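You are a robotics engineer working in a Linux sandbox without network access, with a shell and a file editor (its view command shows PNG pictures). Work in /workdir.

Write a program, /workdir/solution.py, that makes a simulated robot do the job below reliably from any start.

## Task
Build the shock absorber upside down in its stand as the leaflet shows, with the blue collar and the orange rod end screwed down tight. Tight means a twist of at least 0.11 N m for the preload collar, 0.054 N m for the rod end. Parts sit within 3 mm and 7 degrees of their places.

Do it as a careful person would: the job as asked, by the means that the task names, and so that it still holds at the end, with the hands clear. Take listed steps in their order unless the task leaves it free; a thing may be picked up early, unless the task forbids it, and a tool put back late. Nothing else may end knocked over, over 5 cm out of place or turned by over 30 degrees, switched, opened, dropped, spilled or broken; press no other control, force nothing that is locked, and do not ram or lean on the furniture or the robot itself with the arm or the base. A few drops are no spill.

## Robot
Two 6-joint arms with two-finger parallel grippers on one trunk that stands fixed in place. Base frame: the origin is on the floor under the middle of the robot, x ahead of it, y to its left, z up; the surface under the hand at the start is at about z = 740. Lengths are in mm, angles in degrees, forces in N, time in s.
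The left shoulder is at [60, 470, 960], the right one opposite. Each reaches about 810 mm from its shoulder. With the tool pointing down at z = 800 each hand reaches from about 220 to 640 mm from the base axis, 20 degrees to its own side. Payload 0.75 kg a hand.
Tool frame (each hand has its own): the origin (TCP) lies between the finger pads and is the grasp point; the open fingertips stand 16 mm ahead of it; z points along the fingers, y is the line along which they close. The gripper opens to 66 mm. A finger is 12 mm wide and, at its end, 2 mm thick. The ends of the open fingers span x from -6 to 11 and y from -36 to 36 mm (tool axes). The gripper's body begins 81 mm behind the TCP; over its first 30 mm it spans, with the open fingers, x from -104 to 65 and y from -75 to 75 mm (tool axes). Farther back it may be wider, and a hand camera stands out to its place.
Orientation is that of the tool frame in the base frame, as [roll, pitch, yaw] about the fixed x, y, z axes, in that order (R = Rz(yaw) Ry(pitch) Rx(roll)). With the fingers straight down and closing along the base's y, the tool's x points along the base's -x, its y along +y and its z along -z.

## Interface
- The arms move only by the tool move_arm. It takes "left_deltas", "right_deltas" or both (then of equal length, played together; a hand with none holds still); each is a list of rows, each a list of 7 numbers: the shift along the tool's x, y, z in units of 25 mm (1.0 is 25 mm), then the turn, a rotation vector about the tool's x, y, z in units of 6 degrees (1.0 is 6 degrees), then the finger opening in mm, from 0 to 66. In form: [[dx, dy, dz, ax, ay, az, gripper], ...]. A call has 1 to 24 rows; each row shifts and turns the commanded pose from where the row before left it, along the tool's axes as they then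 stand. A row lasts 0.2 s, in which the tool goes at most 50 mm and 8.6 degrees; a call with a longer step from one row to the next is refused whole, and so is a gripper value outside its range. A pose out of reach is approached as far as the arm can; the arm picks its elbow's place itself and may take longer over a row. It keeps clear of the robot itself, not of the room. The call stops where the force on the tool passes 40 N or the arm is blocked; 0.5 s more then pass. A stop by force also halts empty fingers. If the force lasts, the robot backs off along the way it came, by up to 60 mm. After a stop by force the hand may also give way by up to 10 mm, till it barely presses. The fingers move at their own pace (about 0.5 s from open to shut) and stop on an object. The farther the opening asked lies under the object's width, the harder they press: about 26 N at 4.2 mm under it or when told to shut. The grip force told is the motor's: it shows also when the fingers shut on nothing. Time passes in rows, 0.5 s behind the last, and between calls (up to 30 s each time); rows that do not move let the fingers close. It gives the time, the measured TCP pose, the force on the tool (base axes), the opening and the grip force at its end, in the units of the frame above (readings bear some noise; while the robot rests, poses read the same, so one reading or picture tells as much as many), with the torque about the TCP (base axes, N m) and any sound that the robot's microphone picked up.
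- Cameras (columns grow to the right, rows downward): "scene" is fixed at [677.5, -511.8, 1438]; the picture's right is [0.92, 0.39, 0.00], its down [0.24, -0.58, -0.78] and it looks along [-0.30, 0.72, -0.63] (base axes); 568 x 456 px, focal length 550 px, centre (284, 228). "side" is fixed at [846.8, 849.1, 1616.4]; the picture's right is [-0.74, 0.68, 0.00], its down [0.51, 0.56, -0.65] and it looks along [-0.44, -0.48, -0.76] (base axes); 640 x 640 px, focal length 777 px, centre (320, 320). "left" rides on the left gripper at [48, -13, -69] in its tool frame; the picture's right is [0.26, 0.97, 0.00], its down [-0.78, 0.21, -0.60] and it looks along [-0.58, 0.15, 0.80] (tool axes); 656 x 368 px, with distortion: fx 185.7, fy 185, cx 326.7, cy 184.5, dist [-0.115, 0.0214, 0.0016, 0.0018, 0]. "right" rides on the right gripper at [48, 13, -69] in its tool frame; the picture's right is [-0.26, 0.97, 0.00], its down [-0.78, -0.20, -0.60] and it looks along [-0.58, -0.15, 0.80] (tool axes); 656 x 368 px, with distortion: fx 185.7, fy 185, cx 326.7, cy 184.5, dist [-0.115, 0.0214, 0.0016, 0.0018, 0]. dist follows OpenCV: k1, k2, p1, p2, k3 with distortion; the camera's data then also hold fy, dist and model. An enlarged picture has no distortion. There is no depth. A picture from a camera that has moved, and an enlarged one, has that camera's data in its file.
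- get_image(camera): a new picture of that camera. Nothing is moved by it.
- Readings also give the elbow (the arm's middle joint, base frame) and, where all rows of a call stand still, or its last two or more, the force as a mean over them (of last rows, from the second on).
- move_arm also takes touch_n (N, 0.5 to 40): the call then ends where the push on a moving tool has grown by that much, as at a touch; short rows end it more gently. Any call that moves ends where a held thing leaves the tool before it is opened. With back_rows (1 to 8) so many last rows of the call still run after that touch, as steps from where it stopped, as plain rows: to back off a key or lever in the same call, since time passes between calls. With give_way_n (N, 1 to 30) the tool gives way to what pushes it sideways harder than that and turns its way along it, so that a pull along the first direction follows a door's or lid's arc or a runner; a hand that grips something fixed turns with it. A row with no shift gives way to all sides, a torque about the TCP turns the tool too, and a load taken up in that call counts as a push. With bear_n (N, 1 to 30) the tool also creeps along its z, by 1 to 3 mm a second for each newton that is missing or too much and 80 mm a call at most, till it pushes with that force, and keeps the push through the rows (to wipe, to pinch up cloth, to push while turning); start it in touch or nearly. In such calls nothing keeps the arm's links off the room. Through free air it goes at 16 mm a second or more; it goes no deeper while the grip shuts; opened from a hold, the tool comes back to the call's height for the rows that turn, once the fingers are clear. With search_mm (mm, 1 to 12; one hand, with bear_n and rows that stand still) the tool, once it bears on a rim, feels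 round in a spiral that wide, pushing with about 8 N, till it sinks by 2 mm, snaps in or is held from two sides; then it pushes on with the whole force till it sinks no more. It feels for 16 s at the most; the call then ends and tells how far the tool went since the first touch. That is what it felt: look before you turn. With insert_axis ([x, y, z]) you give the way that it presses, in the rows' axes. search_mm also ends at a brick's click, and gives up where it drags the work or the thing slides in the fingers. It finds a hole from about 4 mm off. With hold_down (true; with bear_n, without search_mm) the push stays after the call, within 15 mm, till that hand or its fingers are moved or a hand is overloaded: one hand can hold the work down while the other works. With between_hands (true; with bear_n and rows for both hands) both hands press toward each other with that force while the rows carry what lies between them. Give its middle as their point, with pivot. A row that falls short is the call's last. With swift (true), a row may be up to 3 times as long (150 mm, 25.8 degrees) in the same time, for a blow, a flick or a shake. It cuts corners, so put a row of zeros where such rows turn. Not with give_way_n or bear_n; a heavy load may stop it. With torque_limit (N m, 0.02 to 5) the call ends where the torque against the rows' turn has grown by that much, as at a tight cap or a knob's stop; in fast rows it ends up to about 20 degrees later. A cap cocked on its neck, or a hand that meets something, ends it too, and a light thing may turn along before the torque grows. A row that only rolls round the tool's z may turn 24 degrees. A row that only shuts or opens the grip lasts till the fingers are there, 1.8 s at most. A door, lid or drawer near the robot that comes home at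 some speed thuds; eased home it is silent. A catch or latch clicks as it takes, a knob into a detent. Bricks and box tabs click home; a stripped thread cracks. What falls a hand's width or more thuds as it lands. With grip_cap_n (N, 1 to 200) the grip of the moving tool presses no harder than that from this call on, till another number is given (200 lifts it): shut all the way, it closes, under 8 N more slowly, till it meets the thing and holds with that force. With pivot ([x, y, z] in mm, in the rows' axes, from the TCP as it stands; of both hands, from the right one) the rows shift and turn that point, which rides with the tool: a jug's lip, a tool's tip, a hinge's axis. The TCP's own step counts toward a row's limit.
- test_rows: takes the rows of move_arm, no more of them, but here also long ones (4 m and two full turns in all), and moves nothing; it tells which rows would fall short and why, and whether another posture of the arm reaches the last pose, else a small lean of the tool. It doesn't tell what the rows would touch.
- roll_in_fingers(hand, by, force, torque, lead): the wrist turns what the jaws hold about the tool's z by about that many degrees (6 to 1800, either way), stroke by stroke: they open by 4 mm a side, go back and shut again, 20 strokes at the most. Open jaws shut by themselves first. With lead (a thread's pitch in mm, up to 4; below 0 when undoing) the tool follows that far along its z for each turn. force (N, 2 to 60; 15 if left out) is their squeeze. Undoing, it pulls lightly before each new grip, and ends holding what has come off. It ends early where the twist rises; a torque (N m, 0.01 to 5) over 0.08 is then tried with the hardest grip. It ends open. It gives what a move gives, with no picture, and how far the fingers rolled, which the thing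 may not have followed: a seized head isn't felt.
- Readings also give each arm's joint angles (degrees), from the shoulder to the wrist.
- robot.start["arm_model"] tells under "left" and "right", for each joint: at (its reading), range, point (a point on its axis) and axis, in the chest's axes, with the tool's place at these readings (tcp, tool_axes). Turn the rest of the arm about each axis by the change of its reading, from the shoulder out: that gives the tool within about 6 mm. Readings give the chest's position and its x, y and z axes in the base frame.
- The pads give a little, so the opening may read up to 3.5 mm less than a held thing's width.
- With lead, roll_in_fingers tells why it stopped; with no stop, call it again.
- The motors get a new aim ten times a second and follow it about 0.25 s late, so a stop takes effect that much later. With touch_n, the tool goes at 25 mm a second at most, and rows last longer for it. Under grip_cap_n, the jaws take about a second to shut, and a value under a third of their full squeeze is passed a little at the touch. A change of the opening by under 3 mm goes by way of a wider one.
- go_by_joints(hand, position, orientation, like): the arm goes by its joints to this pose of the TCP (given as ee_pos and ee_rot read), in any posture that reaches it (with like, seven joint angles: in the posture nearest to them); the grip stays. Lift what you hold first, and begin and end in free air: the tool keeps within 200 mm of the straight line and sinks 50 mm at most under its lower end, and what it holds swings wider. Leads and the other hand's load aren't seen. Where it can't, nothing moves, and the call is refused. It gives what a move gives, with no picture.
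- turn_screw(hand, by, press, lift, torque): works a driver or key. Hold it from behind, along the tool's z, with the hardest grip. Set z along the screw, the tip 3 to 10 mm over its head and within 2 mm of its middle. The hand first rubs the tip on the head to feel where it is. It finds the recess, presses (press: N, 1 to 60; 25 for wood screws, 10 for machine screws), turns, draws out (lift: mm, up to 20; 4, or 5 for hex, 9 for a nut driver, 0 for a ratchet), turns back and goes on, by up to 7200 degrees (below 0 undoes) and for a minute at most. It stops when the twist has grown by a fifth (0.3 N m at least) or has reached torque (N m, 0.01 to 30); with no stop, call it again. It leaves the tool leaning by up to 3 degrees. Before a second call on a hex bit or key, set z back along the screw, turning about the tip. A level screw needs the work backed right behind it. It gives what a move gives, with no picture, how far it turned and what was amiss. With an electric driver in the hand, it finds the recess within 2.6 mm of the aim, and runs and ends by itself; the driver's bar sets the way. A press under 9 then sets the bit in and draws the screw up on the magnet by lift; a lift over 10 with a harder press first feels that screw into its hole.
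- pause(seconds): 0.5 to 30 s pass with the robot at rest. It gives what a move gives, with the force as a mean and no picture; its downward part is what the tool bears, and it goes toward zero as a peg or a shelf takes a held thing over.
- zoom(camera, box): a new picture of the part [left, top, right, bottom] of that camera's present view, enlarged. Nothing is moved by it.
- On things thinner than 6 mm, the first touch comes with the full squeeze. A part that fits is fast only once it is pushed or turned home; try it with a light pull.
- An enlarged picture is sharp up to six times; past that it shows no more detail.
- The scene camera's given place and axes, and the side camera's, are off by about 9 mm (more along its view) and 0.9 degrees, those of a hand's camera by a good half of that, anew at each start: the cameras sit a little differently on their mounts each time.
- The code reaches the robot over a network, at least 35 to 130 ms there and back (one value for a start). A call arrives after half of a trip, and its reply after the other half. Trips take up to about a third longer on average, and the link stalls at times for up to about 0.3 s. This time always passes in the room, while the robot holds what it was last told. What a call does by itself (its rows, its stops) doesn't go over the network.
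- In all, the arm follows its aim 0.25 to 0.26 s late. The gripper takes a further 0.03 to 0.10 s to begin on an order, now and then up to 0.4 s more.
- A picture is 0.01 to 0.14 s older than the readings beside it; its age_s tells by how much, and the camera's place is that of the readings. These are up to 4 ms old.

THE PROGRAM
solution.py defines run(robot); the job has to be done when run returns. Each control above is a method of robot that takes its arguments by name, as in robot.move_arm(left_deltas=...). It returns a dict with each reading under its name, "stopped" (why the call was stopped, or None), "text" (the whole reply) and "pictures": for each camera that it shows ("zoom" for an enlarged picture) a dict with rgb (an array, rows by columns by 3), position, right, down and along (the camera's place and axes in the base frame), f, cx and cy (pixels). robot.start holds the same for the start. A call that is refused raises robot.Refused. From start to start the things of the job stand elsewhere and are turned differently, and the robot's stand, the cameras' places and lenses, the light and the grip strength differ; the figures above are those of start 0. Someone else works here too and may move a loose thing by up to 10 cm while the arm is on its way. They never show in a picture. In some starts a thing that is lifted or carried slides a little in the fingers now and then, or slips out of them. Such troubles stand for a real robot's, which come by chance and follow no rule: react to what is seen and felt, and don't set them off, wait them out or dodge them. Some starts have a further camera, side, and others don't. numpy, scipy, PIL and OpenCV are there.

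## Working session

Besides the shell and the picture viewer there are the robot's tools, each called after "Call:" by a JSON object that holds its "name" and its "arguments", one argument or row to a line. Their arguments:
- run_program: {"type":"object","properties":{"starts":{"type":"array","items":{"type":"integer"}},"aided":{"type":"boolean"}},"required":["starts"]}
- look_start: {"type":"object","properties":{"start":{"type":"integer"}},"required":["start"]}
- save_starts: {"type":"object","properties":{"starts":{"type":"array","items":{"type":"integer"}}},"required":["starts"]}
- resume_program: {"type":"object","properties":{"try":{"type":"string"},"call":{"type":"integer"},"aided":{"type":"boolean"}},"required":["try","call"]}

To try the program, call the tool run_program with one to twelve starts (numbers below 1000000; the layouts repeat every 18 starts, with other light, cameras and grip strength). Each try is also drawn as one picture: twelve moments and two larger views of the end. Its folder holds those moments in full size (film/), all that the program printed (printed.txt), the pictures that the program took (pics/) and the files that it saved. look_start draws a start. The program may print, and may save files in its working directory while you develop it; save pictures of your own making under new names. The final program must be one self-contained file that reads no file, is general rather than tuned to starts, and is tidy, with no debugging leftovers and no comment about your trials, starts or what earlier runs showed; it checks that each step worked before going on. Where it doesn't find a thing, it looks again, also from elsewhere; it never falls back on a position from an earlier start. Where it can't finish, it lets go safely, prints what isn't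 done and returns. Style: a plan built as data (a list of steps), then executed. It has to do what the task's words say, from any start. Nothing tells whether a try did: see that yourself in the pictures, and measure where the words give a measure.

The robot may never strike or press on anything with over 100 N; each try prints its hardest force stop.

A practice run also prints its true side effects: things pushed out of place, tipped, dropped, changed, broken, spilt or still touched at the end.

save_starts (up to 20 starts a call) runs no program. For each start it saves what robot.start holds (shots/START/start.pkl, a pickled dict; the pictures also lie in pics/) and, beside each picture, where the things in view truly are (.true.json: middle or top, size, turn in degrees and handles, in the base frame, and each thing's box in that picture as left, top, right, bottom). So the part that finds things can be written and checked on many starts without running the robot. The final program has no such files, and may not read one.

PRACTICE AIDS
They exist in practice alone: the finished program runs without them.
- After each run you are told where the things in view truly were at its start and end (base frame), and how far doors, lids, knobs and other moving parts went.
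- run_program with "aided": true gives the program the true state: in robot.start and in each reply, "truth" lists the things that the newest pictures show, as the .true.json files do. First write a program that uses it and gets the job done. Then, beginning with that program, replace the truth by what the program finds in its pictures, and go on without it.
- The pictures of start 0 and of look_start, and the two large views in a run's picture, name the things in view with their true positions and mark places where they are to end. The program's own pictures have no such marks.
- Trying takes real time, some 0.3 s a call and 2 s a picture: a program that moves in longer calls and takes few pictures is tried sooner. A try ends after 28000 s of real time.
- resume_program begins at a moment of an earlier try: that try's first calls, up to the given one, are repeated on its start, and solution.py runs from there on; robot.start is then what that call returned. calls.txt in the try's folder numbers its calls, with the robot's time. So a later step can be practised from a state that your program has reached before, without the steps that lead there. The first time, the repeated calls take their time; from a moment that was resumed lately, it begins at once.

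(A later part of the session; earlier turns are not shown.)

```bash
cd /workdir/dev; export OMP_NUM_THREADS=1 OPENBLAS_NUM_THREADS=1; python sum.py 035 | cut -c1-220; grep -n "bump\|recognise" ../runs/035_start180/trace.txt | cut -c1-200 | head -60
```

```text
== 154 L10 real 1966 grip 23 0.] [' [-0.4 -0.1  0.2  0.1  2.7  7. ] [-0.8 -2.8  4.4  3.2 -0.   0.8]']
    287 TROUBLE put the bump stop on: the fingers do not get down to the bump stop
    318 TROUBLE put the bump stop on: the fingers do not get down to the bump stop
    preload collar short by -1.0 -7:0.08/15 1:0.06/15 8:0.12/15 16:0.16/17 19:0.20/16 22:0.22/15 25:0.23/14 27:0.33/15 30:0.36/14
    rod end short by 0.0 115:0.03/8 123:0.05/5 131:0.09/7 134:0.10/6 137:0.09/5 140:0.12/8 143:0.09/9 146:0.05/8 153:0.33/9
== 160 L16 real 2164 grip 25 0.] [' [-1.2  0.5 -0.5  3.8 -0.   0.3] [-0.9 -0.4  0.5  2.7 -1.3 -6. ]']
    preload collar short by 14.0 165.0 gap 26.4 -140:0.01/-1 -134:0.06/12 -126:0.07/15 -118:0.08/15 -111:0.31/18 -108:0.30/17
    rod end short by 0.0 107:0.07/9 115:0.05/6 123:0.08/5 126:0.11/11 129:0.11/9 132:0.15/4 135:0.12/12 137:0.22/9 140:0.23/9
    MOVED spring seat 484 [475.0, -198.0, 746.0] -> 485 [411.0, -206.0, 746.0] 0
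== 164 L2 real 2111 grip 34 0.] [' [-1.   0.1  0.2  2.3  2.4 -3.5] [ 1.  -0.5  0.9 -1.5  1.  -1.3]']
    preload collar short by 1.0 1:0.06/15 9:0.11/13 17:0.20/15 19:0.20/15 22:0.25/15 26:0.23/16 28:0.25/14 31:0.34/14 33:0.29/10
    rod end short by 0.0 38:0.00/8 46:0.08/5 54:0.11/7 57:0.13/8 60:0.12/7 62:0.17/7 65:0.13/8 68:0.11/8 70:0.30/8
== 165 L3 real 2091 grip 26 0.] [' [ 1.6 -0.6  1.1 -4.2 -0.4  0.2] [ 0.6  0.2 -0.2 -1.3  0.  -2.8]']
    preload collar short by -1.0 -105:0.19/14 -102:0.23/12 -99:0.18/14 -97:0.24/15 -93:0.22/16 -90:0.19/16 -87:0.17/15 -85:0.36/15 -82:0.32/13
    rod end short by 0.0 105:0.05/9 113:0.07/5 121:0.10/10 124:0.14/9 127:0.10/8 130:0.13/9 133:0.15/9 135:0.20/10 138:0.27/9
    MOVED spring seat 454 [469.0, -85.0, 746.0] -> 455 [476.0, -167.0, 746.0] 0
== 166 L4 real 2063 grip 34 ] [' [-0.3 -0.6  1.2  2.1  0.2  2.6] [-0.6 -0.2  0.   2.9  0.   1.9]']
    preload collar short by 0.0 785.0 stand 64.0 gap 30.1 -146:-0.01/1 -140:0.19/13 -137:0.23/14 -134:0.30/12
    rod end short by -1.0 57:0.03/5 65:0.04/5 73:0.03/5 81:0.11/12 84:0.12/6 87:0.18/6 90:0.15/5 93:0.11/6 95:0.28/13
== 167 L5 real 1764 grip 27 0.] [' [-0.4  0.2 -0.2  3.2  1.  -1.8] [ 0.9  1.1 -1.7 -0.8  0.2  2.4]']
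    preload collar short by 0.0 0:0.04/14 8:0.11/17 15:0.17/14 18:0.13/14 21:0.23/14 24:0.28/13 26:0.27/14 30:0.29/14 32:0.35/12
    rod end short by 0.0 83:0.05/8 91:0.02/4 99:0.07/10 107:0.08/5 114:0.12/9 117:0.18/7 121:0.17/6 123:0.26/7 125:0.36/6
    MOVED bump stop 284 [394.0, 109.0, 745.0] -> 285 [354.0, 171.0, 745.0] 0
== 168 L6 real 1751 grip 34 0.] [' [-1.5 -0.1  0.7  2.  -2.6 -0.4] [ 0.4 -0.8  1.9 -1.2 -0.3  3.8]']
    preload collar short by 0.0 -7:0.17/13 -4:0.19/17 -1:0.18/16 1:0.21/16 5:0.24/16 7:0.25/16 10:0.22/15 13:0.36/15 15:0.38/11
    rod end short by 1.0 105:-0.01/8 113:0.04/8 121:0.06/8 129:0.11/11 132:0.13/12 134:0.16/10 138:0.13/11 140:0.18/7 142:0.30/11
== 174 L12 real 1637 grip 26 0.] [' [ 1.  -0.  -0.1 -2.4  1.7  0. ] [ 1.7  0.1  0.5 -4.  -0.8  1.8]']
    preload collar short by 4.0 -175.0 gap 29.4 -153:-0.05/-1 -147:0.21/9 -144:0.12/13 -135:0.01/15 -128:0.23/16 -126:0.23/17
    rod end short by -1.0 113:0.03/9 121:0.10/8 124:0.08/8 127:0.09/7 130:0.11/8 133:0.13/9 136:0.09/8 139:0.06/9 146:0.29/8
    MOVED bump stop 291 [333.0, 49.0, 745.0] -> 292 [284.0, 9.0, 745.0] 0
== 177 L15 real 1953 grip 34 0.] [' [ 0.7 -0.3  0.5 -2.2  0.2  2.5] [-0.  -0.5  0.6  0.2  0.5 -4.7]']
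    preload collar short by -1.0 -43:0.08/15 -35:0.16/14 -32:0.19/14 -30:0.16/13 -27:0.22/14 -24:0.22/12 -21:0.28/18 -19:0.37/17 -16:0.41/16
    rod end short by 0.0 101:-0.02/9 109:0.06/8 117:0.04/10 124:0.10/7 128:0.08/11 135:0.11/8 139:0.11/7 141:0.23/6 143:0.35/6
== 179 L17 real 2082 grip 22 ] [' [-0.1 -0.3  0.4 -1.4 -4.1  0.7] [-0.4  0.  -0.1 -1.2 -0.7 -3.4]']
    preload collar short by 7.0 stand -170.0 gap 29.6 -131:-0.00/-0 -123:0.12/16 -116:0.23/16 -114:0.33/16 -110:0.31/17
    rod end short by -1.0 z 875.0 stand -172.0 gap 15.3 -105:-0.01/-0 -100:0.25/4 -97:0.29/2
    MOVED preload collar 160 [232.0, -50.0, 744.0] -> 161 [236.0, -131.0, 745.0] 0
== 180 L0 real 1926 grip 23 0.] [' [-22.    0.    0.3   2.   -1.2   1.9] [-10.3   4.9  12.3  20.8  19.3  21.5]']
    310 TROUBLE put the bump stop on: the bump stop is not where it was
    355 TROUBLE put the bump stop on: the bump stop is not where it was
    400 TROUBLE put the bump stop on: the bump stop is not where it was
    445 TROUBLE put the bump stop on: the bump stop is not where it was
    490 TROUBLE put the bump stop on: the bump stop is not where it was
    535 TROUBLE put the bump stop on: the bump stop is not where it was
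    536 TROUBLE Not done: put the bump stop on; put the coil spring on; put the spring seat on; put the rod end on; 
    preload collar short by 1.0 785.0 stand 159.0 gap 29.9 -159:0.01/-2 -152:0.03/8 -144:0.24/17 -142:0.28/15
== 187 L7 real 1814 grip 28 0.] [' [ 0.1  0.1 -0.1  0.7 -0.7 -2.5] [-0.7  0.6 -1.1  1.9 -0.4 -3.4]']
    preload collar short by 0.0 5.0 gap 30.0 -154:-0.01/0 -148:-0.02/10 -141:0.20/14 -138:0.20/13 -135:0.21/12 -133:0.26/11
    rod end short by 0.0 99:0.01/6 107:0.06/7 115:0.03/8 122:0.12/6 125:0.13/6 128:0.14/6 131:0.11/6 134:0.17/9 136:0.24/6
36:  82     recognise stand True [250.3 148.4 755. ] y142.1 t0.0 | err [-101.7  -88.6    0. ] y163 t0
37:  82     recognise holder True [189.6 -87.4 750.5] y-111.0 t0.0 | err [-191.4  -82.4   -0.5] y-90 t0 (old)
38:  82     recognise leaflet True [373.5 488.7 872.5] y-110.3 t0.0 | err [  30.5 -112.3   -0.5] y-89 t0 (old)
39:  82     recognise shock body True [237.5 -54.3 803.5] y1.5 t0.0 | err [-175.5  -99.3   -0.5] y-90 t0
40:  82     recognise coil spring True [249.   16.9 772. ] y-55.3 t0.0 | err [-149.   -98.1    0. ] y-135 t0
41:  82     recognise preload collar True [168.5  85.6 747.9] y19.4 t12.8 | err [-130.5  -64.4    3.9] y94 t0
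42:  82     recognise rod end True [468.2  -6.5 748. ] y-2.1 t90.0 | err [10.2 70.5 -5. ] y86 t0
43:  82     recognise spring seat True [ 382.5 -359.3  756.5] y-167.6 t82.8 | err [  66.5 -371.3    7.5] y-116 t27
44:  82     recognise bump stop True [427.8  56.7 747. ] y1.4 t90.0 | err [107.8 234.7   2. ] y-29 t0
192: 302 STEP put the bump stop on  t=444 real=864 cpu=99 slid=[0. 0. 0.]
193: 302     grasp bump stop 8.5 left direct=False lean 90 q [-48. -23.  47.  -0.  66. -49.]
195: 305       see bump stop 0.38 [428.3  55.9 747.2] y-3.1 t77.4 | err [108.3 233.9   2.2] y-29 t0
196: 305       see bump stop 0.10 [431.8  54.9 744.7] y-2.6 t0.0 | err [111.8 232.9  -0.3] y-29 t0
197: 305       see bump stop 0.16 [430.7  53.5 747.2] y2.3 t91.2 | err [110.7 231.5   2.2] y-29 t0
198: 305       see bump stop 0.17 [430.8  54.4 746.9] y9.4 t90.5 | err [110.8 232.4   1.9] y-29 t0
199: 305       see bump stop 0.48 [428.1  55.8 747.1] y81.2 t76.0 | err [108.1 233.8   2.1] y-29 t0
200: 305       see bump stop 0.50 [428.2  56.8 747.2] y80.5 t76.0 | err [108.2 234.8   2.2] y-29 t0
201: 305       see bump stop 0.26 [426.8  56.5 746.8] y118.6 t79.5 | err [106.8 234.5   1.8] y-29 t0
202: 305       see bump stop 0.17 [427.4  53.5 747.1] y161.0 t88.1 | err [107.4 231.5   2.1] y-29 t0
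203: 305     grasp bump stop 34.1 left direct=False lean 60 q [-41. -17.  37. -20.  78. 160.]
205: 309       see bump stop 0.07 [433.6  54.7 748. ] y-1.9 t67.3 | err [113.6 232.7   3. ] y-29 t0
206: 310     recognise bump stop False [428.2  56.8 748. ] y-9.7 t76.0 | err [108.2 234.8   3. ] y-29 t0
207:put the bump stop on: the bump stop is not where it was
210: 316       see bump stop 0.00 none
213: 319       see bump stop 0.00 none
216: 322       see bump stop 0.00 none
223: 344     recognise coil spring True [249.4  16.2 772. ] y-53.2 t0.0 | err [-148.6  -98.8    0. ] y-135 t0
224: 344     recognise rod end True [414.2 -87.  748. ] y178.6 t90.0 | err [-43.8 -10.   -5. ] y86 t0
225: 344     recognise spring seat True [ 396.  -154.6  755.4] y176.1 t75.8 | err [  80.  -166.6    6.4] y-117 t27
226: 344     recognise bump stop True [427.6  56.7 747. ] y0.6 t90.0 | err [107.6 234.7   2. ] y-29 t0
227: 344     grasp bump stop 8.5 left direct=False lean 90 q [-48. -23.  47.  -0.  66. -49.]
229: 350       see bump stop 0.41 [428.2  56.  747.2] y-4.7 t75.1 | err [108.2 234.    2.2] y-29 t0
230: 350       see bump stop 0.08 [432.   54.9 744.7] y-2.0 t0.0 | err [112.  232.9  -0.3] y-29 t0
231: 350       see bump stop 0.19 [430.6  53.3 747.2] y1.2 t91.6 | err [110.6 231.3   2.2] y-29 t0
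232: 350       see bump stop 0.13 [430.8  54.9 747. ] y13.8 t92.3 | err [110.8 232.9   2. ] y-29 t0
233: 350       see bump stop 0.43 [428.   55.8 747.3] y80.9 t73.8 | err [108.  233.8   2.3] y-29 t0
234: 350       see bump stop 0.46 [428.   55.8 747.3] y82.8 t74.8 | err [108.  233.8   2.3] y-29 t0
235: 350       see bump stop 0.29 [426.6  56.4 746.7] y119.1 t75.6 | err [106.6 234.4   1.7] y-29 t0
236: 350       see bump stop 0.11 [428.4  54.6 747.1] y147.1 t93.0 | err [108.4 232.6   2.1] y-29 t0
237: 350     grasp bump stop 32.9 left direct=False lean 60 q [-41. -19.  41. -20.  75. 158.]
239: 354       see bump stop 0.07 [433.4  54.6 747.9] y-2.3 t67.9 | err [113.4 232.6   2.9] y-29 t0
240: 355     recognise bump stop False [428.   55.8 748.1] y-7.2 t74.8 | err [108.  233.8   3.1] y-29 t0
241:put the bump stop on: the bump stop is not where it was
244: 361       see bump stop 0.00 none
247: 364       see bump stop 0.00 none
250: 367       see bump stop 0.00 none
257: 389     recognise coil spring True [249.3  16.5 772. ] y-59.4 t0.0 | err [-148.7  -98.5    0. ] y-135 t0
258: 389     recognise rod end True [413.4 -87.5 748. ] y177.9 t90.0 | err [-44.6 -10.5  -5. ] y86 t0
259: 389     recognise spring seat True [ 382.7 -357.5  757.3] y-167.6 t82.8 | err [  66.7 -369.5    8.3] y-117 t27
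260: 389     recognise bump stop True [427.8  56.6 747. ] y0.6 t90.0 | err [107.8 234.6   2. ] y-29 t0
261: 389     grasp bump stop 8.5 left direct=False lean 90 q [-48. -23.  47.  -0.  66. -49.]
263: 395       see bump stop 0.40 [428.1  56.  747.1] y-6.8 t73.5 | err [108.1 234.    2.1] y-29 t0
264: 395       see bump stop 0.08 [432.2  55.1 744.8] y-1.1 t0.0 | err [112.2 233.1  -0.2] y-29 t0
265: 395       see bump stop 0.24 [426.7  53.5 747.2] y-2.6 t92.7 | err [106.7 231.5   2.2] y-29 t0
266: 395       see bump stop 0.18 [431.   54.8 746.9] y11.4 t92.4 | err [111.  232.8   1.9] y-29 t0
267: 395       see bump stop 0.49 [428.1  56.1 747.1] y80.9 t73.5 | err [108.1 234.1   2.1] y-29 t0
268: 395       see bump stop 0.34 [428.8  56.2 747. ] y87.5 t77.1 | err [108.8 234.2   2. ] y-29 t0
269: 395       see bump stop 0.25 [426.6  56.6 746.8] y119.5 t76.9 | err [106.6 234.6   1.8] y-29 t0
270: 395       see bump stop 0.16 [427.1  53.8 747.2] y161.3 t86.6 | err [107.1 231.8   2.2] y-29 t0
271: 395     grasp bump stop 32.4 left direct=False lean 60 q [-41. -20.  42. -19.  74. 160.]
```

```bash
cd /workdir; cat src/20_vision.py
```

```text
# ------------------------------------------------------------------ vision

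def ramp(value, low, high):
    return np.clip((value - low) / (high - low), 0, 1)


def sample(image, pixels):
    return cv2.remap(image, pixels.astype(np.float32), None, cv2.INTER_LINEAR, borderMode=cv2.BORDER_REPLICATE)


# Colours by log(red / green), log(green / blue) and lightness, all against the table's.
COLOURS = {
    "blue": lambda r, y, light: ramp(-r - y, 0.25, 0.55),
    "red": lambda r, y, light: ramp(r - abs(y), 0.2, 0.5),
    "orange": lambda r, y, light: ramp(r, 0.25, 0.45) * ramp(y, 0.15, 0.35),
    "yellow": lambda r, y, light: ramp(y - 2 * abs(r), 0.06, 0.2),
    "cream": lambda r, y, light: (np.interp(y, [0.02, 0.1, 0.22, 0.35], [0, 1, 1, 0])
                                  * ramp(abs(r - 0.04), 0.16, 0.08) * ramp(light, 0.15, 0.3)),
    "bench": lambda r, y, light: ramp(light, 0.4, 0.55) * ramp(abs(r) + abs(y), 0.3, 0.2),
    "dark": lambda r, y, light: ramp(-np.log(light), 0, 2) * ramp(abs(r + y), 0.6, 0.3),
    "grey": lambda r, y, light: ramp(-np.log(light), 0, 2) * ramp(abs(r + y), 0.6, 0.3) * ramp(light, 0.25, 0.4),
}


class View:
    """An enlarged picture, with its camera's pose and the blinds (shape, pose) that hide part of it."""

    def __init__(self, picture, camera, blinds=()):
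        self.camera = camera
        self.blinds = list(blinds)
        self.focal = picture["f"]
        self.centre = np.array([picture["cx"], picture["cy"]]) - 0.5
        rgb = picture["rgb"].astype(np.float32) + 6
        self.size = np.array(rgb.shape[1::-1])
        soft = cv2.GaussianBlur(rgb, (0, 0), 1.2)
        white = self._white(soft[::4, ::4].reshape(-1, 3))
        self.plain = cv2.GaussianBlur(rgb, (0, 0), 0.8) / white
        self.tones = np.sqrt(self.plain)
        red, green, blue = np.moveaxis(np.log(soft / white), 2, 0)
        self._hues = red - green, green - blue, (soft / white).mean(2)
        self._colours = {}

    @staticmethod
    def _white(pixels):
        """The colour of the table, taken from the light and nearly grey pixels."""
        tint = pixels.max(1) / pixels.min(1)
        grey = pixels[tint <= max(1.3, np.percentile(tint, 20))]
        light = grey.mean(1)
        level = np.percentile(light, 80)
        plain = grey[(light > 0.6 * level) & (grey.max(1) < 252)]
        cast = np.median(unit(plain if len(plain) > 50 else grey), 0)
        return (cast / cast.mean() * level).astype(np.float32)

    def behind(self, blinds):
        """The same view with further blinds."""
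        view = copy(self)
        view.blinds = self.blinds + list(blinds)
        return view

    def colour(self, name):
        """How much each pixel has the named colour, from 0 to 1."""
        if name not in self._colours:
            image = COLOURS[name](*self._hues).astype(np.float32)
            if name == "yellow":  # close the gaps between the spring's coils
                width = int(self.focal / 60) * 2 + 1
                disc = cv2.getStructuringElement(cv2.MORPH_ELLIPSE, (width, width))
                image = cv2.morphologyEx(image, cv2.MORPH_CLOSE, disc)
            self._colours[name] = image
        return self._colours[name]

    def project(self, points):
        local = (points - origin(self.camera)) @ self.camera[:3, :3]
        return local[..., :2] / np.maximum(local[..., 2:], 1) * self.focal + self.centre

    def scale(self, point):
        """Pixels per mm at a point."""
        return self.focal / max((point - origin(self.camera)) @ axis_of(self.camera), 30)

    def point(self, pixels, height):
        """The points at this height that the pixels show."""
        flat = (pixels - self.centre) / self.focal
        rays = flat @ self.camera[:3, :2].T + axis_of(self.camera)
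        return origin(self.camera) + rays * (height - origin(self.camera)[2]) / np.minimum(rays[..., 2:], -1e-3)

    def patches(self, colour, radius, height):
        """The points at this height where a patch of a colour shows, the clearest first."""
        small = cv2.resize(self.colour(colour), None, fx=0.25, fy=0.25, interpolation=cv2.INTER_AREA)
        size = radius * self.scale(self.point(self.size / 2, height)) / 4
        peaks = cv2.GaussianBlur(small, (0, 0), 0.65 * size) - cv2.GaussianBlur(small, (0, 0), 1.4 * size)
        rows, columns = np.nonzero((peaks == maximum_filter(peaks, int(size) + 3)) & (peaks > 0.05))
        order = np.argsort(-peaks[rows, columns])
        points = self.point(np.c_[columns, rows][order] * 4 + 1.5, height)
        return points[self.shows(points)]

    def shows(self, points):
        pixels = self.project(points)
        seen = ((pixels > 3) & (pixels < self.size - 4)).all(1)
        for shape, pose in self.blinds:
            back = inverse(pose)
            local, eye = carry(back, points), carry(back, origin(self.camera))
            rays = unit(local - eye)
            for piece in shape:
                near = seen & ((rays @ (piece.middle - eye)) ** 2 > norm(piece.middle - eye) ** 2 - piece.span ** 2)
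                if near.any():
                    seen[near] = ~piece.hides(local[near], eye, 0.4)
        return seen

    def outline(self, shape, pose, spacing=3.0):
        """For each piece, samples of its visible outline: own points, pixels and outward normals."""
        eye = carry(inverse(pose), origin(self.camera))
        for piece in shape:
            ends = piece.outline(eye)
            if not len(ends):
                continue
            span = np.diff(self.project(carry(pose, ends)), axis=1)[:, 0]
            total = np.r_[0, np.cumsum(np.minimum(norm(span), 1000))]
            at = np.arange(spacing / 2, total[-1], spacing)
            k = np.searchsorted(total, at) - 1
            share = ((at - total[k]) / np.diff(total)[k])[:, None]
            points = ends[k, 0] * (1 - share) + ends[k, 1] * share
            seen = self.shows(carry(pose, points))
            for other in shape:
                if other is not piece:
                    seen &= ~other.hides(points, eye)
            if seen.any():
                pixels = self.project(carry(pose, points[seen]))
                normals = unit(span[k[seen], ::-1]) * [1, -1]
                outward = ((pixels - self.project(carry(pose, piece.middle))) * normals).sum(1)
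                yield piece, points[seen], pixels, normals * np.sign(outward)[:, None]

    def likeness(self, shape, pose, shifts, reach=2.0):
        """For each shift of a pose, how much more the shape's colours show inside its outline than outside."""
        total, count = np.zeros(len(shifts)), 6
        scale = self.scale(origin(pose))
        for piece, points, _, normals in self.outline(shape, pose, max(3.0, scale * reach / 2)):
            if piece.colour:
                pixels = self.project(carry(pose, points) + shifts[:, None])
                for step in np.array([-1.5, -1.0, -0.5, 0.5, 1.0, 1.5]) * reach * scale:
                    total -= np.sign(step) * sample(self.colour(piece.colour), pixels + step * normals).sum(1) / 3
                count += len(points)
        return total / count

    def boldness(self, shape, pose, shifts):
        """For each shift of a pose, the share of the shape's outline across which the picture changes."""
        _, points, _, normals = zip(*self.outline(shape, pose, 6.0), (None, np.zeros((1, 3)), None, np.zeros((1, 2))))
        pixels = self.project(carry(pose, np.vstack(points)) + shifts[:, None])
        across = np.vstack(normals) * 0.5 * self.scale(origin(pose))
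        steps = [norm(sample(self.tones, pixels + step) - sample(self.tones, pixels - step))
                 for step in (across, across[:, ::-1] * [1, -1])]
        return ramp(steps[0] - steps[1], 0, 0.2).mean(1)

    def edges(self, shape, pose, window):
        """Seek the picture's edge across each sample of a shape's outline.

        Gives the samples in the shape's frame, and for each its normal in the
        picture, the edge's pixel, how clear that edge is, and its say in a
        vote, in which a small piece counts for more than its length.
        """
        steps = np.arange(-window - 2, window + 3)
        found = [(np.zeros((0, 3)), np.zeros((0, 2)), np.zeros((0, 2)), np.zeros(0), np.zeros(0))]
        for piece, points, pixels, normals in self.outline(shape, pose):
            lines = pixels[:, None] + steps[:, None] * normals[:, None]
            along = normals[:, None, ::-1] * [1, -1]

            def slope(image):
                profile = sum(sample(image, lines + side * along) for side in (-1, 0, 1))
                return (profile[:, :-2] - profile[:, 2:]) / 3

            contrast, clarity = norm(slope(self.plain)), norm(slope(self.tones))
            fading = slope(self.colour(piece.colour)) if piece.colour else np.zeros(clarity.shape)
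            contrast, clarity = (np.hypot(each, 0.15 * np.maximum(fading, 0)) for each in (contrast, clarity))
            appeal = (np.minimum(clarity, 0.15) + 0.1 * clarity) * (1 + np.clip(6 * fading, -0.7, 2))
            peak = (contrast[:, 1:-1] >= contrast[:, :-2]) & (contrast[:, 1:-1] >= contrast[:, 2:])
            best = np.argmax(peak * appeal[:, 1:-1] * np.exp(-0.5 * (steps[2:-2] / window) ** 2), 1)
            rows = np.arange(len(best))
            a, b, c = (contrast[rows, best + i] for i in range(3))
            offset = steps[best + 2] + 0.5 * np.clip((a - c) / (a - 2 * b + c - 1e-9), -1, 1)
            weights = peak[rows, best] * ramp(clarity[rows, best + 1], 0.02, 0.08)
            say = np.full(len(points), (len(points) + 10) ** -0.5)
            found.append((points, normals, pixels + offset[:, None] * normals, weights, say))
        return [np.concatenate(column) for column in zip(*found)]

    def misses(self, edges, pose):
        """By how many pixels the samples of a shape at pose miss their edges."""
        points, normals, pixels = edges[:3]
        return ((self.project(carry(pose, points)) - pixels) * normals).sum(1)

    def agreement(self, shape, pose):
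        """The share of a shape's visible outline that the picture bears out."""
        tolerance = max(1.3, 0.35 * self.scale(origin(pose)))
        edges = self.edges(shape, pose, int(round(2.5 * tolerance)))
        borne_out = ramp(abs(self.misses(edges, pose)), 1.6 * tolerance, 0.4 * tolerance) * ramp(edges[3], 0, 0.3)
        return borne_out @ edges[4] / (edges[4].sum() + 0.5)


def softened(misses, scale):
    """Residuals under a Cauchy loss."""
    return np.sign(misses) * np.sqrt(np.log1p((misses / scale) ** 2))


def fit(sights, pose, spread, about, slack=2.0):
    """Fit a pose to sights (view, shape), starting up to slack mm off.

    spread tells how far pose may be off, along and around the axes of the frame about.
    """
    rest = inverse(about) @ pose

    def moved(x):
        step = np.eye(4)
        step[:3, 3] = (x * spread)[:3]
        step[:3, :3] = cv2.Rodrigues(np.radians(x * spread)[3:])[0]
        return about @ step @ rest

    def residuals(x):
        now = moved(x)
        return np.concatenate([x] + [0.6 * edges[3] * softened(view.misses(edges, now), 0.2 * window)
                                     for view, edges, window in matches])

    x = np.zeros(6)
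    for stage in np.linspace(1, 0, 6):
        matches = []
        for view, shape in sights:
            window = int(round(2.4 * max(1.5, slack * view.scale(origin(pose)) / 2.4) ** stage))
            matches.append((view, view.edges(shape, moved(x), window), window))
        x = least_squares(residuals, x, method="lm", max_nfev=60).x
    return moved(x)


def grid(*ranges):
    return np.array(list(product(*ranges)), float)


def ranked(findings):
    """Pairs of a score and a pose, the best first."""
    return sorted(findings, key=lambda finding: -finding[0])


def on_bench(point):
    return 150 < point[0] < 680 and abs(point[1]) < 700


def merit(view, kind, pose, palest):
    """From 0 to 1, how surely a picture shows a thing at this pose.

    Where the outline is clear, glare may leave as little of its colour as the share palest.
    """
    likeness = view.likeness(kind.shape, pose, np.zeros((1, 3)), 1.2)[0] / kind.contrast
    agreement = view.agreement(kind.shape, pose)
    return agreement * ramp(likeness, 0.1, np.interp(agreement, [0.48, 0.68], [0.85, palest]))


def spot(view, kind, allowed=on_bench):
    """The best (merit, pose) for a thing that rests on the bench, anywhere in a picture."""
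    reach = np.clip(kind.radius / 5, 1.5, 3.0)
    shifts = grid(range(-4, 5), range(-4, 5), [0]) * reach
    guesses = []
    for patch in [p for p in view.patches(kind.colour, kind.patch_radius, TABLE + kind.patch[2]) if allowed(p)][:7]:
        tried = []
        for pose in kind.attitudes():
            middle = carry(pose, kind.patch)
            pose = shift(view.point(view.project(patch), TABLE + 2 + middle[2]) - middle) @ pose
            likeness = view.likeness(kind.shape, pose, shifts, reach)
            tried.append((likeness.max() / kind.contrast, shift(shifts[likeness.argmax()]) @ pose))
        guesses += [(min(likeness, 1) - 0.05 * rank, pose) for rank, (likeness, pose) in enumerate(ranked(tried))]
    guesses = ranked(guesses)
    likely = [pose for likeness, pose in guesses[:6] if likeness > max(0.25, 0.55 * guesses[0][0])]
    tilt = 12 if kind.may_lean() else 3
    sure, pose = refine(view, kind, likely, np.array([8, 8, 4, tilt, tilt, 10]), 1.5 * reach, palest=0.85)
    coloured = np.vstack([piece.corners for piece in kind.shape if piece.colour])
    return sure and sure * ramp(view.shows(carry(pose, coloured)).mean(), 0.2, 0.7), pose


def refine(view, kind, guesses, spread, slack=2.0, shifts=np.zeros((1, 3)), axes=np.eye(4), palest=0.35):
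    """The best (merit, pose) to be had from these guesses, each first shifted to where its colours are."""
    found = [(0.0, None)]
    for pose in guesses:
        likeness = view.likeness(kind.shape, pose, shifts) / kind.contrast - 0.003 * norm(shifts)
        pose = shift(shifts[likeness.argmax()]) @ pose
        about = shift(kind.middle(pose) - origin(axes)) @ axes
        pose = fit([(view, kind.shape)], pose, spread, about, slack)
        found.append((merit(view, kind, pose, palest), pose))
    return ranked(found)[0]
```

```bash
cd /workdir/dev; head -36 ../runs/035_start180/trace.txt | cut -c1-200; cat raw.py ev.py; cat ms.py | head -40
```

```text
   0 STEP raise the hands  t=0 real=0 cpu=0 slid=[0. 0. 0.]
   2 STEP calibrate cameras and arms  t=3 real=3 cpu=0 slid=[0. 0. 0.]
   6     travel left [ 430.  130. 1045.] err [-0.6 -0.6 -1.4] q [-46. -59.  55.   8.  81. -31.]
  14       see holder 0.66 [375.   -9.1 756.1] y-87.2 t2.0 | err [-6.  -4.1  5.1] y-90 t0
  15     travel left [ 380.  110. 1045.] err [ 0.6 -0.9  1.1] q [-50. -56.  51.   3.  91. -35.]
  17       see stand 0.85 [335.2 235.1 755.6] y165.9 t2.7 | err [-16.8  -1.9   0.6] y163 t0
  18       see holder 0.66 [374.   -5.4 753.6] y-87.5 t2.1 | err [-7.  -0.4  2.6] y-90 t0
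  19     travel left [ 300.  150. 1045.] err [-0.2  1.2  1. ] q [-53. -71.  72.  -0.  89. -38.]
  21       see stand 0.83 [336.5 240.  753.5] y-14.1 t2.4 | err [-15.5   3.   -1.5] y163 t0
  22       see holder 0.75 [376.4  -0.6 749.2] y-87.4 t2.4 | err [-4.6  4.4 -1.8] y-90 t0
  24     travel left [ 390.   95. 1045.] err [ 0.9  0.3 -2.3] q [-49. -48.  37.  -0. 101. -78.]
  26       see stand 0.86 [336.7 235.2 755.4] y165.7 t2.4 | err [-15.3  -1.8   0.4] y163 t0
  27       see holder 0.16 [ 694.2 -154.6  751.8] y-6.9 t6.3 | err [ 313.2 -149.6    0.8] y-90 t0
  29     travel left [ 440.  170. 1045.] err [ 0.8 -2.1 -0.2] q [-38. -52.  43.  -0.  99.  62.]
  31       see stand 0.93 [340.1 232.6 758.6] y-14.3 t2.1 | err [-11.9  -4.4   3.6] y163 t0
  32       see holder 0.66 [379.   -8.2 756.5] y-87.8 t2.0 | err [-2.  -3.2  5.5] y-90 t0
  36     travel right [ 430. -130. 1045.] err [-4.1  5.5 -5.6] q [ 46. -58.  56.  -8.  80.  32.]
  44       see holder 0.52 [384.3   5.3 754.4] y-92.2 t6.3 | err [ 3.3 10.3  3.4] y-90 t0
  45     travel right [ 380. -110. 1045.] err [0.4 0.7 0.4] q [ 50. -56.  51.  -3.  91.  34.]
  47       see holder 0.35 [567.6 -64.9 756. ] y91.9 t3.7 | err [186.6 -59.9   5. ] y-90 t0
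  48     travel right [ 300. -150. 1045.] err [-0.7 -0.7  2.1] q [ 53. -71.  72.  -0.  89.  39.]
  50       see holder 0.24 [ 612.3 -134.4  753.3] y0.3 t1.1 | err [ 231.3 -129.4    2.3] y-90 t0
  52     travel right [ 390.  -95. 1045.] err [ 2.   0.2 -2.9] q [ 48. -47.  36.   0. 102.  78.]
  54       see holder 0.62 [384.7   2.8 757.5] y-91.2 t1.9 | err [3.7 7.8 6.5] y-90 t0
  56     travel right [ 440. -170. 1045.] err [ 1.5 -0.5 -1.3] q [ 38. -52.  44.  -0.  98. -62.]
  58       see stand 0.58 [ 627.4 -264.7  742.1] y-1.6 t1.5 | err [ 275.4 -501.7  -12.9] y163 t0
  59       see holder 0.69 [390.8   3.1 755.1] y-91.3 t0.5 | err [9.8 8.1 4.1] y-90 t0
  59 offsets [-22.    0.    0.3   2.   -1.2   1.9] [-10.3   4.9  12.3  20.8  19.3  21.5]
  59 STEP find the things  t=99 real=179 cpu=20 slid=[0. 0. 0.]
  62     travel right [ 300. -150. 1045.] err [-3.2 -1.4  1.9] q [ 53. -72.  73.  -0.  89.  38.]
  65     travel right [ 380. -110. 1045.] err [ 0.8 -0.2 -1.4] q [ 49. -56.  51.  -3.  92.  34.]
  68     travel right [ 430. -130. 1045.] err [-2.   0.  -1.4] q [ 46. -59.  56.  -7.  80.  31.]
  74     travel left [ 300.  150. 1045.] err [ 0.  -1.7  0.2] q [-54. -71.  72.   1.  89. -38.]
  77     travel left [ 380.  110. 1045.] err [-0.1  0.1 -0.4] q [-49. -56.  50.   2.  92. -34.]
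  80     travel left [ 430.  130. 1045.] err [ 0.2  0.3 -0.3] q [-46. -59.  56.   8.  80. -31.]
  82     recognise stand True [250.3 148.4 755. ] y142.1 t0.0 | err [-101.7  -88.6    0. ] y163 t0
import sys,pickle,cv2,numpy as np
ims=[]
for a in sys.argv[1:]:
    run,calls=a.split(':');L=pickle.load(open(f'/workdir/runs/{run}/log.pkl','rb'))
    for c in calls.split(','):
        p=list(L[int(c)][2]['pictures'].values())[0];im=cv2.imdecode(p['rgb'],1)
        s=500/max(im.shape[:2]);im=cv2.resize(im,None,fx=s,fy=s,interpolation=cv2.INTER_AREA);o=np.zeros((500,500,3),np.uint8);o[:im.shape[0],:im.shape[1]]=im
        cv2.putText(o,f'{run[-3:]}:{c}',(5,20),0,.6,(0,255,0),2);ims.append(o)
while len(ims)%3: ims.append(ims[0]*0)
cv2.imwrite('/workdir/v/a.jpg',np.vstack([np.hstack(ims[i:i+3]) for i in range(0,len(ims),3)]))
from lib import *
ims=[];lab=[]
args=sys.argv[1:];N=int(os.environ.get('N',400));G=float(os.environ.get('G',.7))
for run,calls in zip(args[::2],args[1::2]):
    L=loadrun(run);E=events(run)
    for c in eval('['+calls+']'):
        es=[e for e in E if e['call']==c and e['pose'] is not None]
        if not es:
            v=view_at(L,c);ims.append(cv2.resize(v.bgr,(N,N)));lab.append(f'{run[9:]}:{c}');continue
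        e=max(es,key=lambda e:e['merit']);v=view_at(L,c,e['blinds']);k=KINDS[e['kind']];P=e['pose']
        lk=v.likeness(k.shape,P,np.zeros((1,3)),1.2)[0]/k.contrast;ins=v.shows(carry(P,np.vstack([p.corners for p in k.shape if p.colour]))).mean()
        print(run,c,k.name,f"merit {e['merit']:.2f} agree {v.agreement(k.shape,P):.2f} like {lk:.2f} sight {ins:.2f}",v.size)
        ims.append(draw(v.bgr,v,[(k.shape,P)],G,crop=(k.middle(P),float(os.environ.get('Z',1.3))*np.hypot(k.radius,k.height/2)+5,N)));lab.append(f"{run[9:]}:{c} {e['merit']:.2f}")
montage(ims,min(len(ims),1600//N),N,'/workdir/v/a.jpg',lab)
from lib import *
TN={'stand':'shock stand','holder':'shock parts holder'}
COLOURS['blue2']=lambda r,y,l: ramp(-r-y,0.08,0.35)
COLOURS['blue3']=lambda r,y,l: ramp(-0.5*r-y,0.08,0.3)
def one(run):
    L=loadrun(run);E=events(run);out=[]
    for e in E:
        if e['pose'] is None: continue
        k=KINDS[e['kind']];P=e['pose'];c=e['call'];v=view_at(L,c,e['blinds'])
        T=truth_at(L,c);t=T.get(TN.get(k.name,k.name))
        lk=v.likeness(k.shape,P,np.zeros((1,3)),1.2)[0]/k.contrast;alt=[]
        if k is COLLAR:
            for n in('blue2','blue3'):
                w=copy(v);w._colours={'blue':v.colour(n)};alt.append(w.likeness(k.shape,P,np.zeros((1,3)),1.2)[0]/k.contrast)
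        sp=e['args'][1]
        ctx='load' if 'axes' in e['kw'] else 'mounted' if sp[0]==.5 else 'cal' if sp[0]==10 else 'exam'
        out.append(dict(run=run,call=c,kind=k.name,merit=e['merit'],agree=v.agreement(k.shape,P),like=lk,alt=alt,err=k.middle(P)-t['centre'] if t else np.zeros(3),ctx=ctx))
    return out
if __name__=='__main__':
    from multiprocessing import Pool
    runs=[os.path.basename(r) for b in sys.argv[1:] for r in sorted(glob.glob(f'/workdir/runs/{b}_start*'))]
    with Pool(2) as p: R=sum(p.map(one,runs,1),[])
    pickle.dump(R,open('ms.pkl','wb'));print(len(R))
```

```bash
cd /workdir/dev; cat sum.py; for s in 160 179 174; do echo == $s; grep -n "wind\|leave pre\|grip left" ../runs/035_start$s/trace.txt | awk '/leave pre/{f=1} f' | cut -c1-520 | head -14; done
```

```text
from lib import *
import re
for d in sorted(glob.glob(f'/workdir/runs/{sys.argv[1]}_start*'),key=lambda d:int(d.split('start')[1])):
    s=int(d.split('start')[1]);tr=open(d+'/trace.txt').read().split('\n');L=pickle.load(open(d+'/log.pkl','rb'))
    print(f"== {s} L{s%18} real {L[-1][2]['real']-L[0][2]['real']:.0f} grip {max(l[2].get('left_grasp_force',0) for l in L):.0f}",[l for l in tr if 'STEP' in l][-1].split()[-1],[l[12:] for l in tr if 'offsets' in l])
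    last='0'
    for l in tr:
        if l[:4].strip().isdigit():
            last=l[:4]
            if '!!' in l: print('  ',l[:170])
        elif l and 'is built' not in l: print('  ',last,'TROUBLE',l[:100])
    if 'truth' in L[0][2]:
        for n in ('preload collar','rod end'):
            i=[k for k,l in enumerate(tr) if 'leave '+n in l]
            if i:
                j=[l for l in tr[i[-1]:] if 'wind True' in l]
                if j: print('   ',n,'short by',wrap(float(j[0].split('rel ')[1].split()[0])-float(tr[i[-1]].split('rel ')[1].split()[0])),' '.join(j[0].split()[-9:]))
        T={}
        for i,(n,k,r) in enumerate(L):
            for t in [t for t in r.get('truth',[]) if t['name'] in NAMES.values()]:
                o=T.get(t['name']);T[t['name']]=(i,t)
                if o and 'left_ee_pos' in r and norm(np.array(t['centre'])-o[1]['centre'])>12:
                    near=min(norm(np.array(t['centre'])-r[h+'_ee_pos'])+1000*(r[h+'_grasp_force']<5) for h in ('left','right'))
                    if near>70: print('    MOVED',t['name'],o[0],o[1]['centre'],'->',i,t['centre'],t.get('tilt'))
== 160
205: 209     leave preload collar rel 8.0 z 788.0 stand 166.0
215: 232       grip left 0 -> 30.1
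216: 237     wind False 0 rel 69.0 z 788.0 stand 165.0 gap 30.1 -143:0.02/1 -33:0.01/8 77:0.03/3 158:0.02/2
220: 243       grip left 0 -> 30.1
221: 247     wind False 300 rel 120.0 z 786.0 stand 165.0 gap 30.1 -142:0.06/1 -32:0.02/6 78:0.05/5 167:0.07/5
225: 253       grip left 0 -> 30.7
226: 257     wind False 610 rel 177.0 z 785.0 stand 165.0 gap 30.1 -143:-0.01/0 -33:0.03/6 77:0.03/6 167:0.03/4
230: 266       grip left 0 -> 31.0
233: 279     wind False 920 rel 37.0 z 785.0 stand 165.0 gap 30.1 -142:0.04/-0 -34:0.06/5 -26:0.04/14 -18:0.01/12 -10:0.00/13 -2:0.05/16 6:0.03/15
237: 286       grip left 0 -> 30.1
242: 303     wind False 1070 rel 24.0 z 785.0 stand 165.0 gap 29.4 -143:-0.03/1 -137:0.11/17 -129:0.23/18 -126:0.22/17 -123:0.24/16 -121:0.33/20
246: 311       grip left 0 -> 31.0
249: 325     wind True 1093 rel 22.0 z 786.0 stand 165.0 gap 26.4 -140:0.01/-1 -134:0.06/12 -126:0.07/15 -118:0.08/15 -111:0.31/18 -108:0.30/17
268: 344       grip left 0 -> 12.4
== 179
259: 239     leave preload collar rel -102.0 z 788.0 stand -167.0
269: 256       grip left 0 -> 30.6
270: 262     wind False 0 rel -15.0 z 787.0 stand -167.0 gap 30.2 -124:0.03/3 -15:0.07/5 95:-0.08/4 155:0.04/-0
274: 269       grip left 0 -> 30.9
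275: 273     wind False 280 rel 66.0 z 786.0 stand -167.0 gap 30.9 -124:-0.03/1 -15:0.06/4 95:0.07/5 156:0.07/4
279: 282       grip left 0 -> 30.7
280: 287     wind False 560 rel 144.0 z 786.0 stand -167.0 gap 30.6 -123:-0.04/1 -14:0.06/2 96:0.05/0 157:-0.04/1
284: 294       grip left 0 -> 30.2
287: 305     wind False 840 rel -84.0 z 785.0 stand -167.0 gap 30.2 -123:0.02/2 -14:0.08/9 67:0.04/7 75:0.07/15 83:0.07/16 91:0.06/15 98:0.04/13 106:0.15/13
291: 312       grip left 0 -> 30.9
296: 328     wind False 1070 rel -93.0 z 785.0 stand -167.0 gap 27.8 -123:-0.03/-2 -117:0.06/16 -110:0.23/18 -107:0.22/19 -104:0.25/19 -101:0.31/19
300: 340       grip left 0 -> 30.8
303: 351     wind True 1092 rel -95.0 z 785.0 stand -170.0 gap 29.6 -131:-0.00/-0 -123:0.12/16 -116:0.23/16 -114:0.33/16 -110:0.31/17
322: 366       grip left 0 -> 12.5
== 174
150: 175     leave preload collar rel 96.0 z 789.0 stand -172.0
160: 190       grip left 0 -> 30.2
161: 195     wind False 0 rel 149.0 z 787.0 stand -172.0 gap 30.2 -155:0.02/1 -45:0.07/2 65:0.04/4 155:-0.01/2
165: 201       grip left 0 -> 30.8
166: 206     wind False 310 rel -153.0 z 787.0 stand -174.0 gap 30.2 -155:0.03/1 -46:0.06/6 64:0.01/4 155:-0.03/2
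170: 211       grip left 0 -> 30.9
171: 216     wind False 620 rel -100.0 z 785.0 stand -174.0 gap 30.8 -155:-0.00/1 -46:0.01/4 65:0.02/5 154:0.06/4
175: 222       grip left 0 -> 30.9
178: 235     wind False 930 rel 111.0 z 785.0 stand -174.0 gap 30.2 -156:0.03/1 -56:0.05/10 -48:-0.00/12 -40:-0.05/14 -33:0.05/12 -24:0.05/15 -17:0.09/14
182: 243       grip left 0 -> 30.9
187: 263     wind False 1069 rel 107.0 z 785.0 stand -175.0 gap 29.1 -157:-0.04/0 -151:0.10/14 -143:0.23/12 -140:0.18/11 -137:0.22/10 -134:0.13/13
191: 270       grip left 0 -> 30.8
195: 284     wind True 1092 rel 100.0 z 785.0 stand -175.0 gap 29.4 -153:-0.05/-1 -147:0.21/9 -144:0.12/13 -135:0.01/15 -128:0.23/16 -126:0.23/17
228: 307       grip left 0 -> 12.3
```

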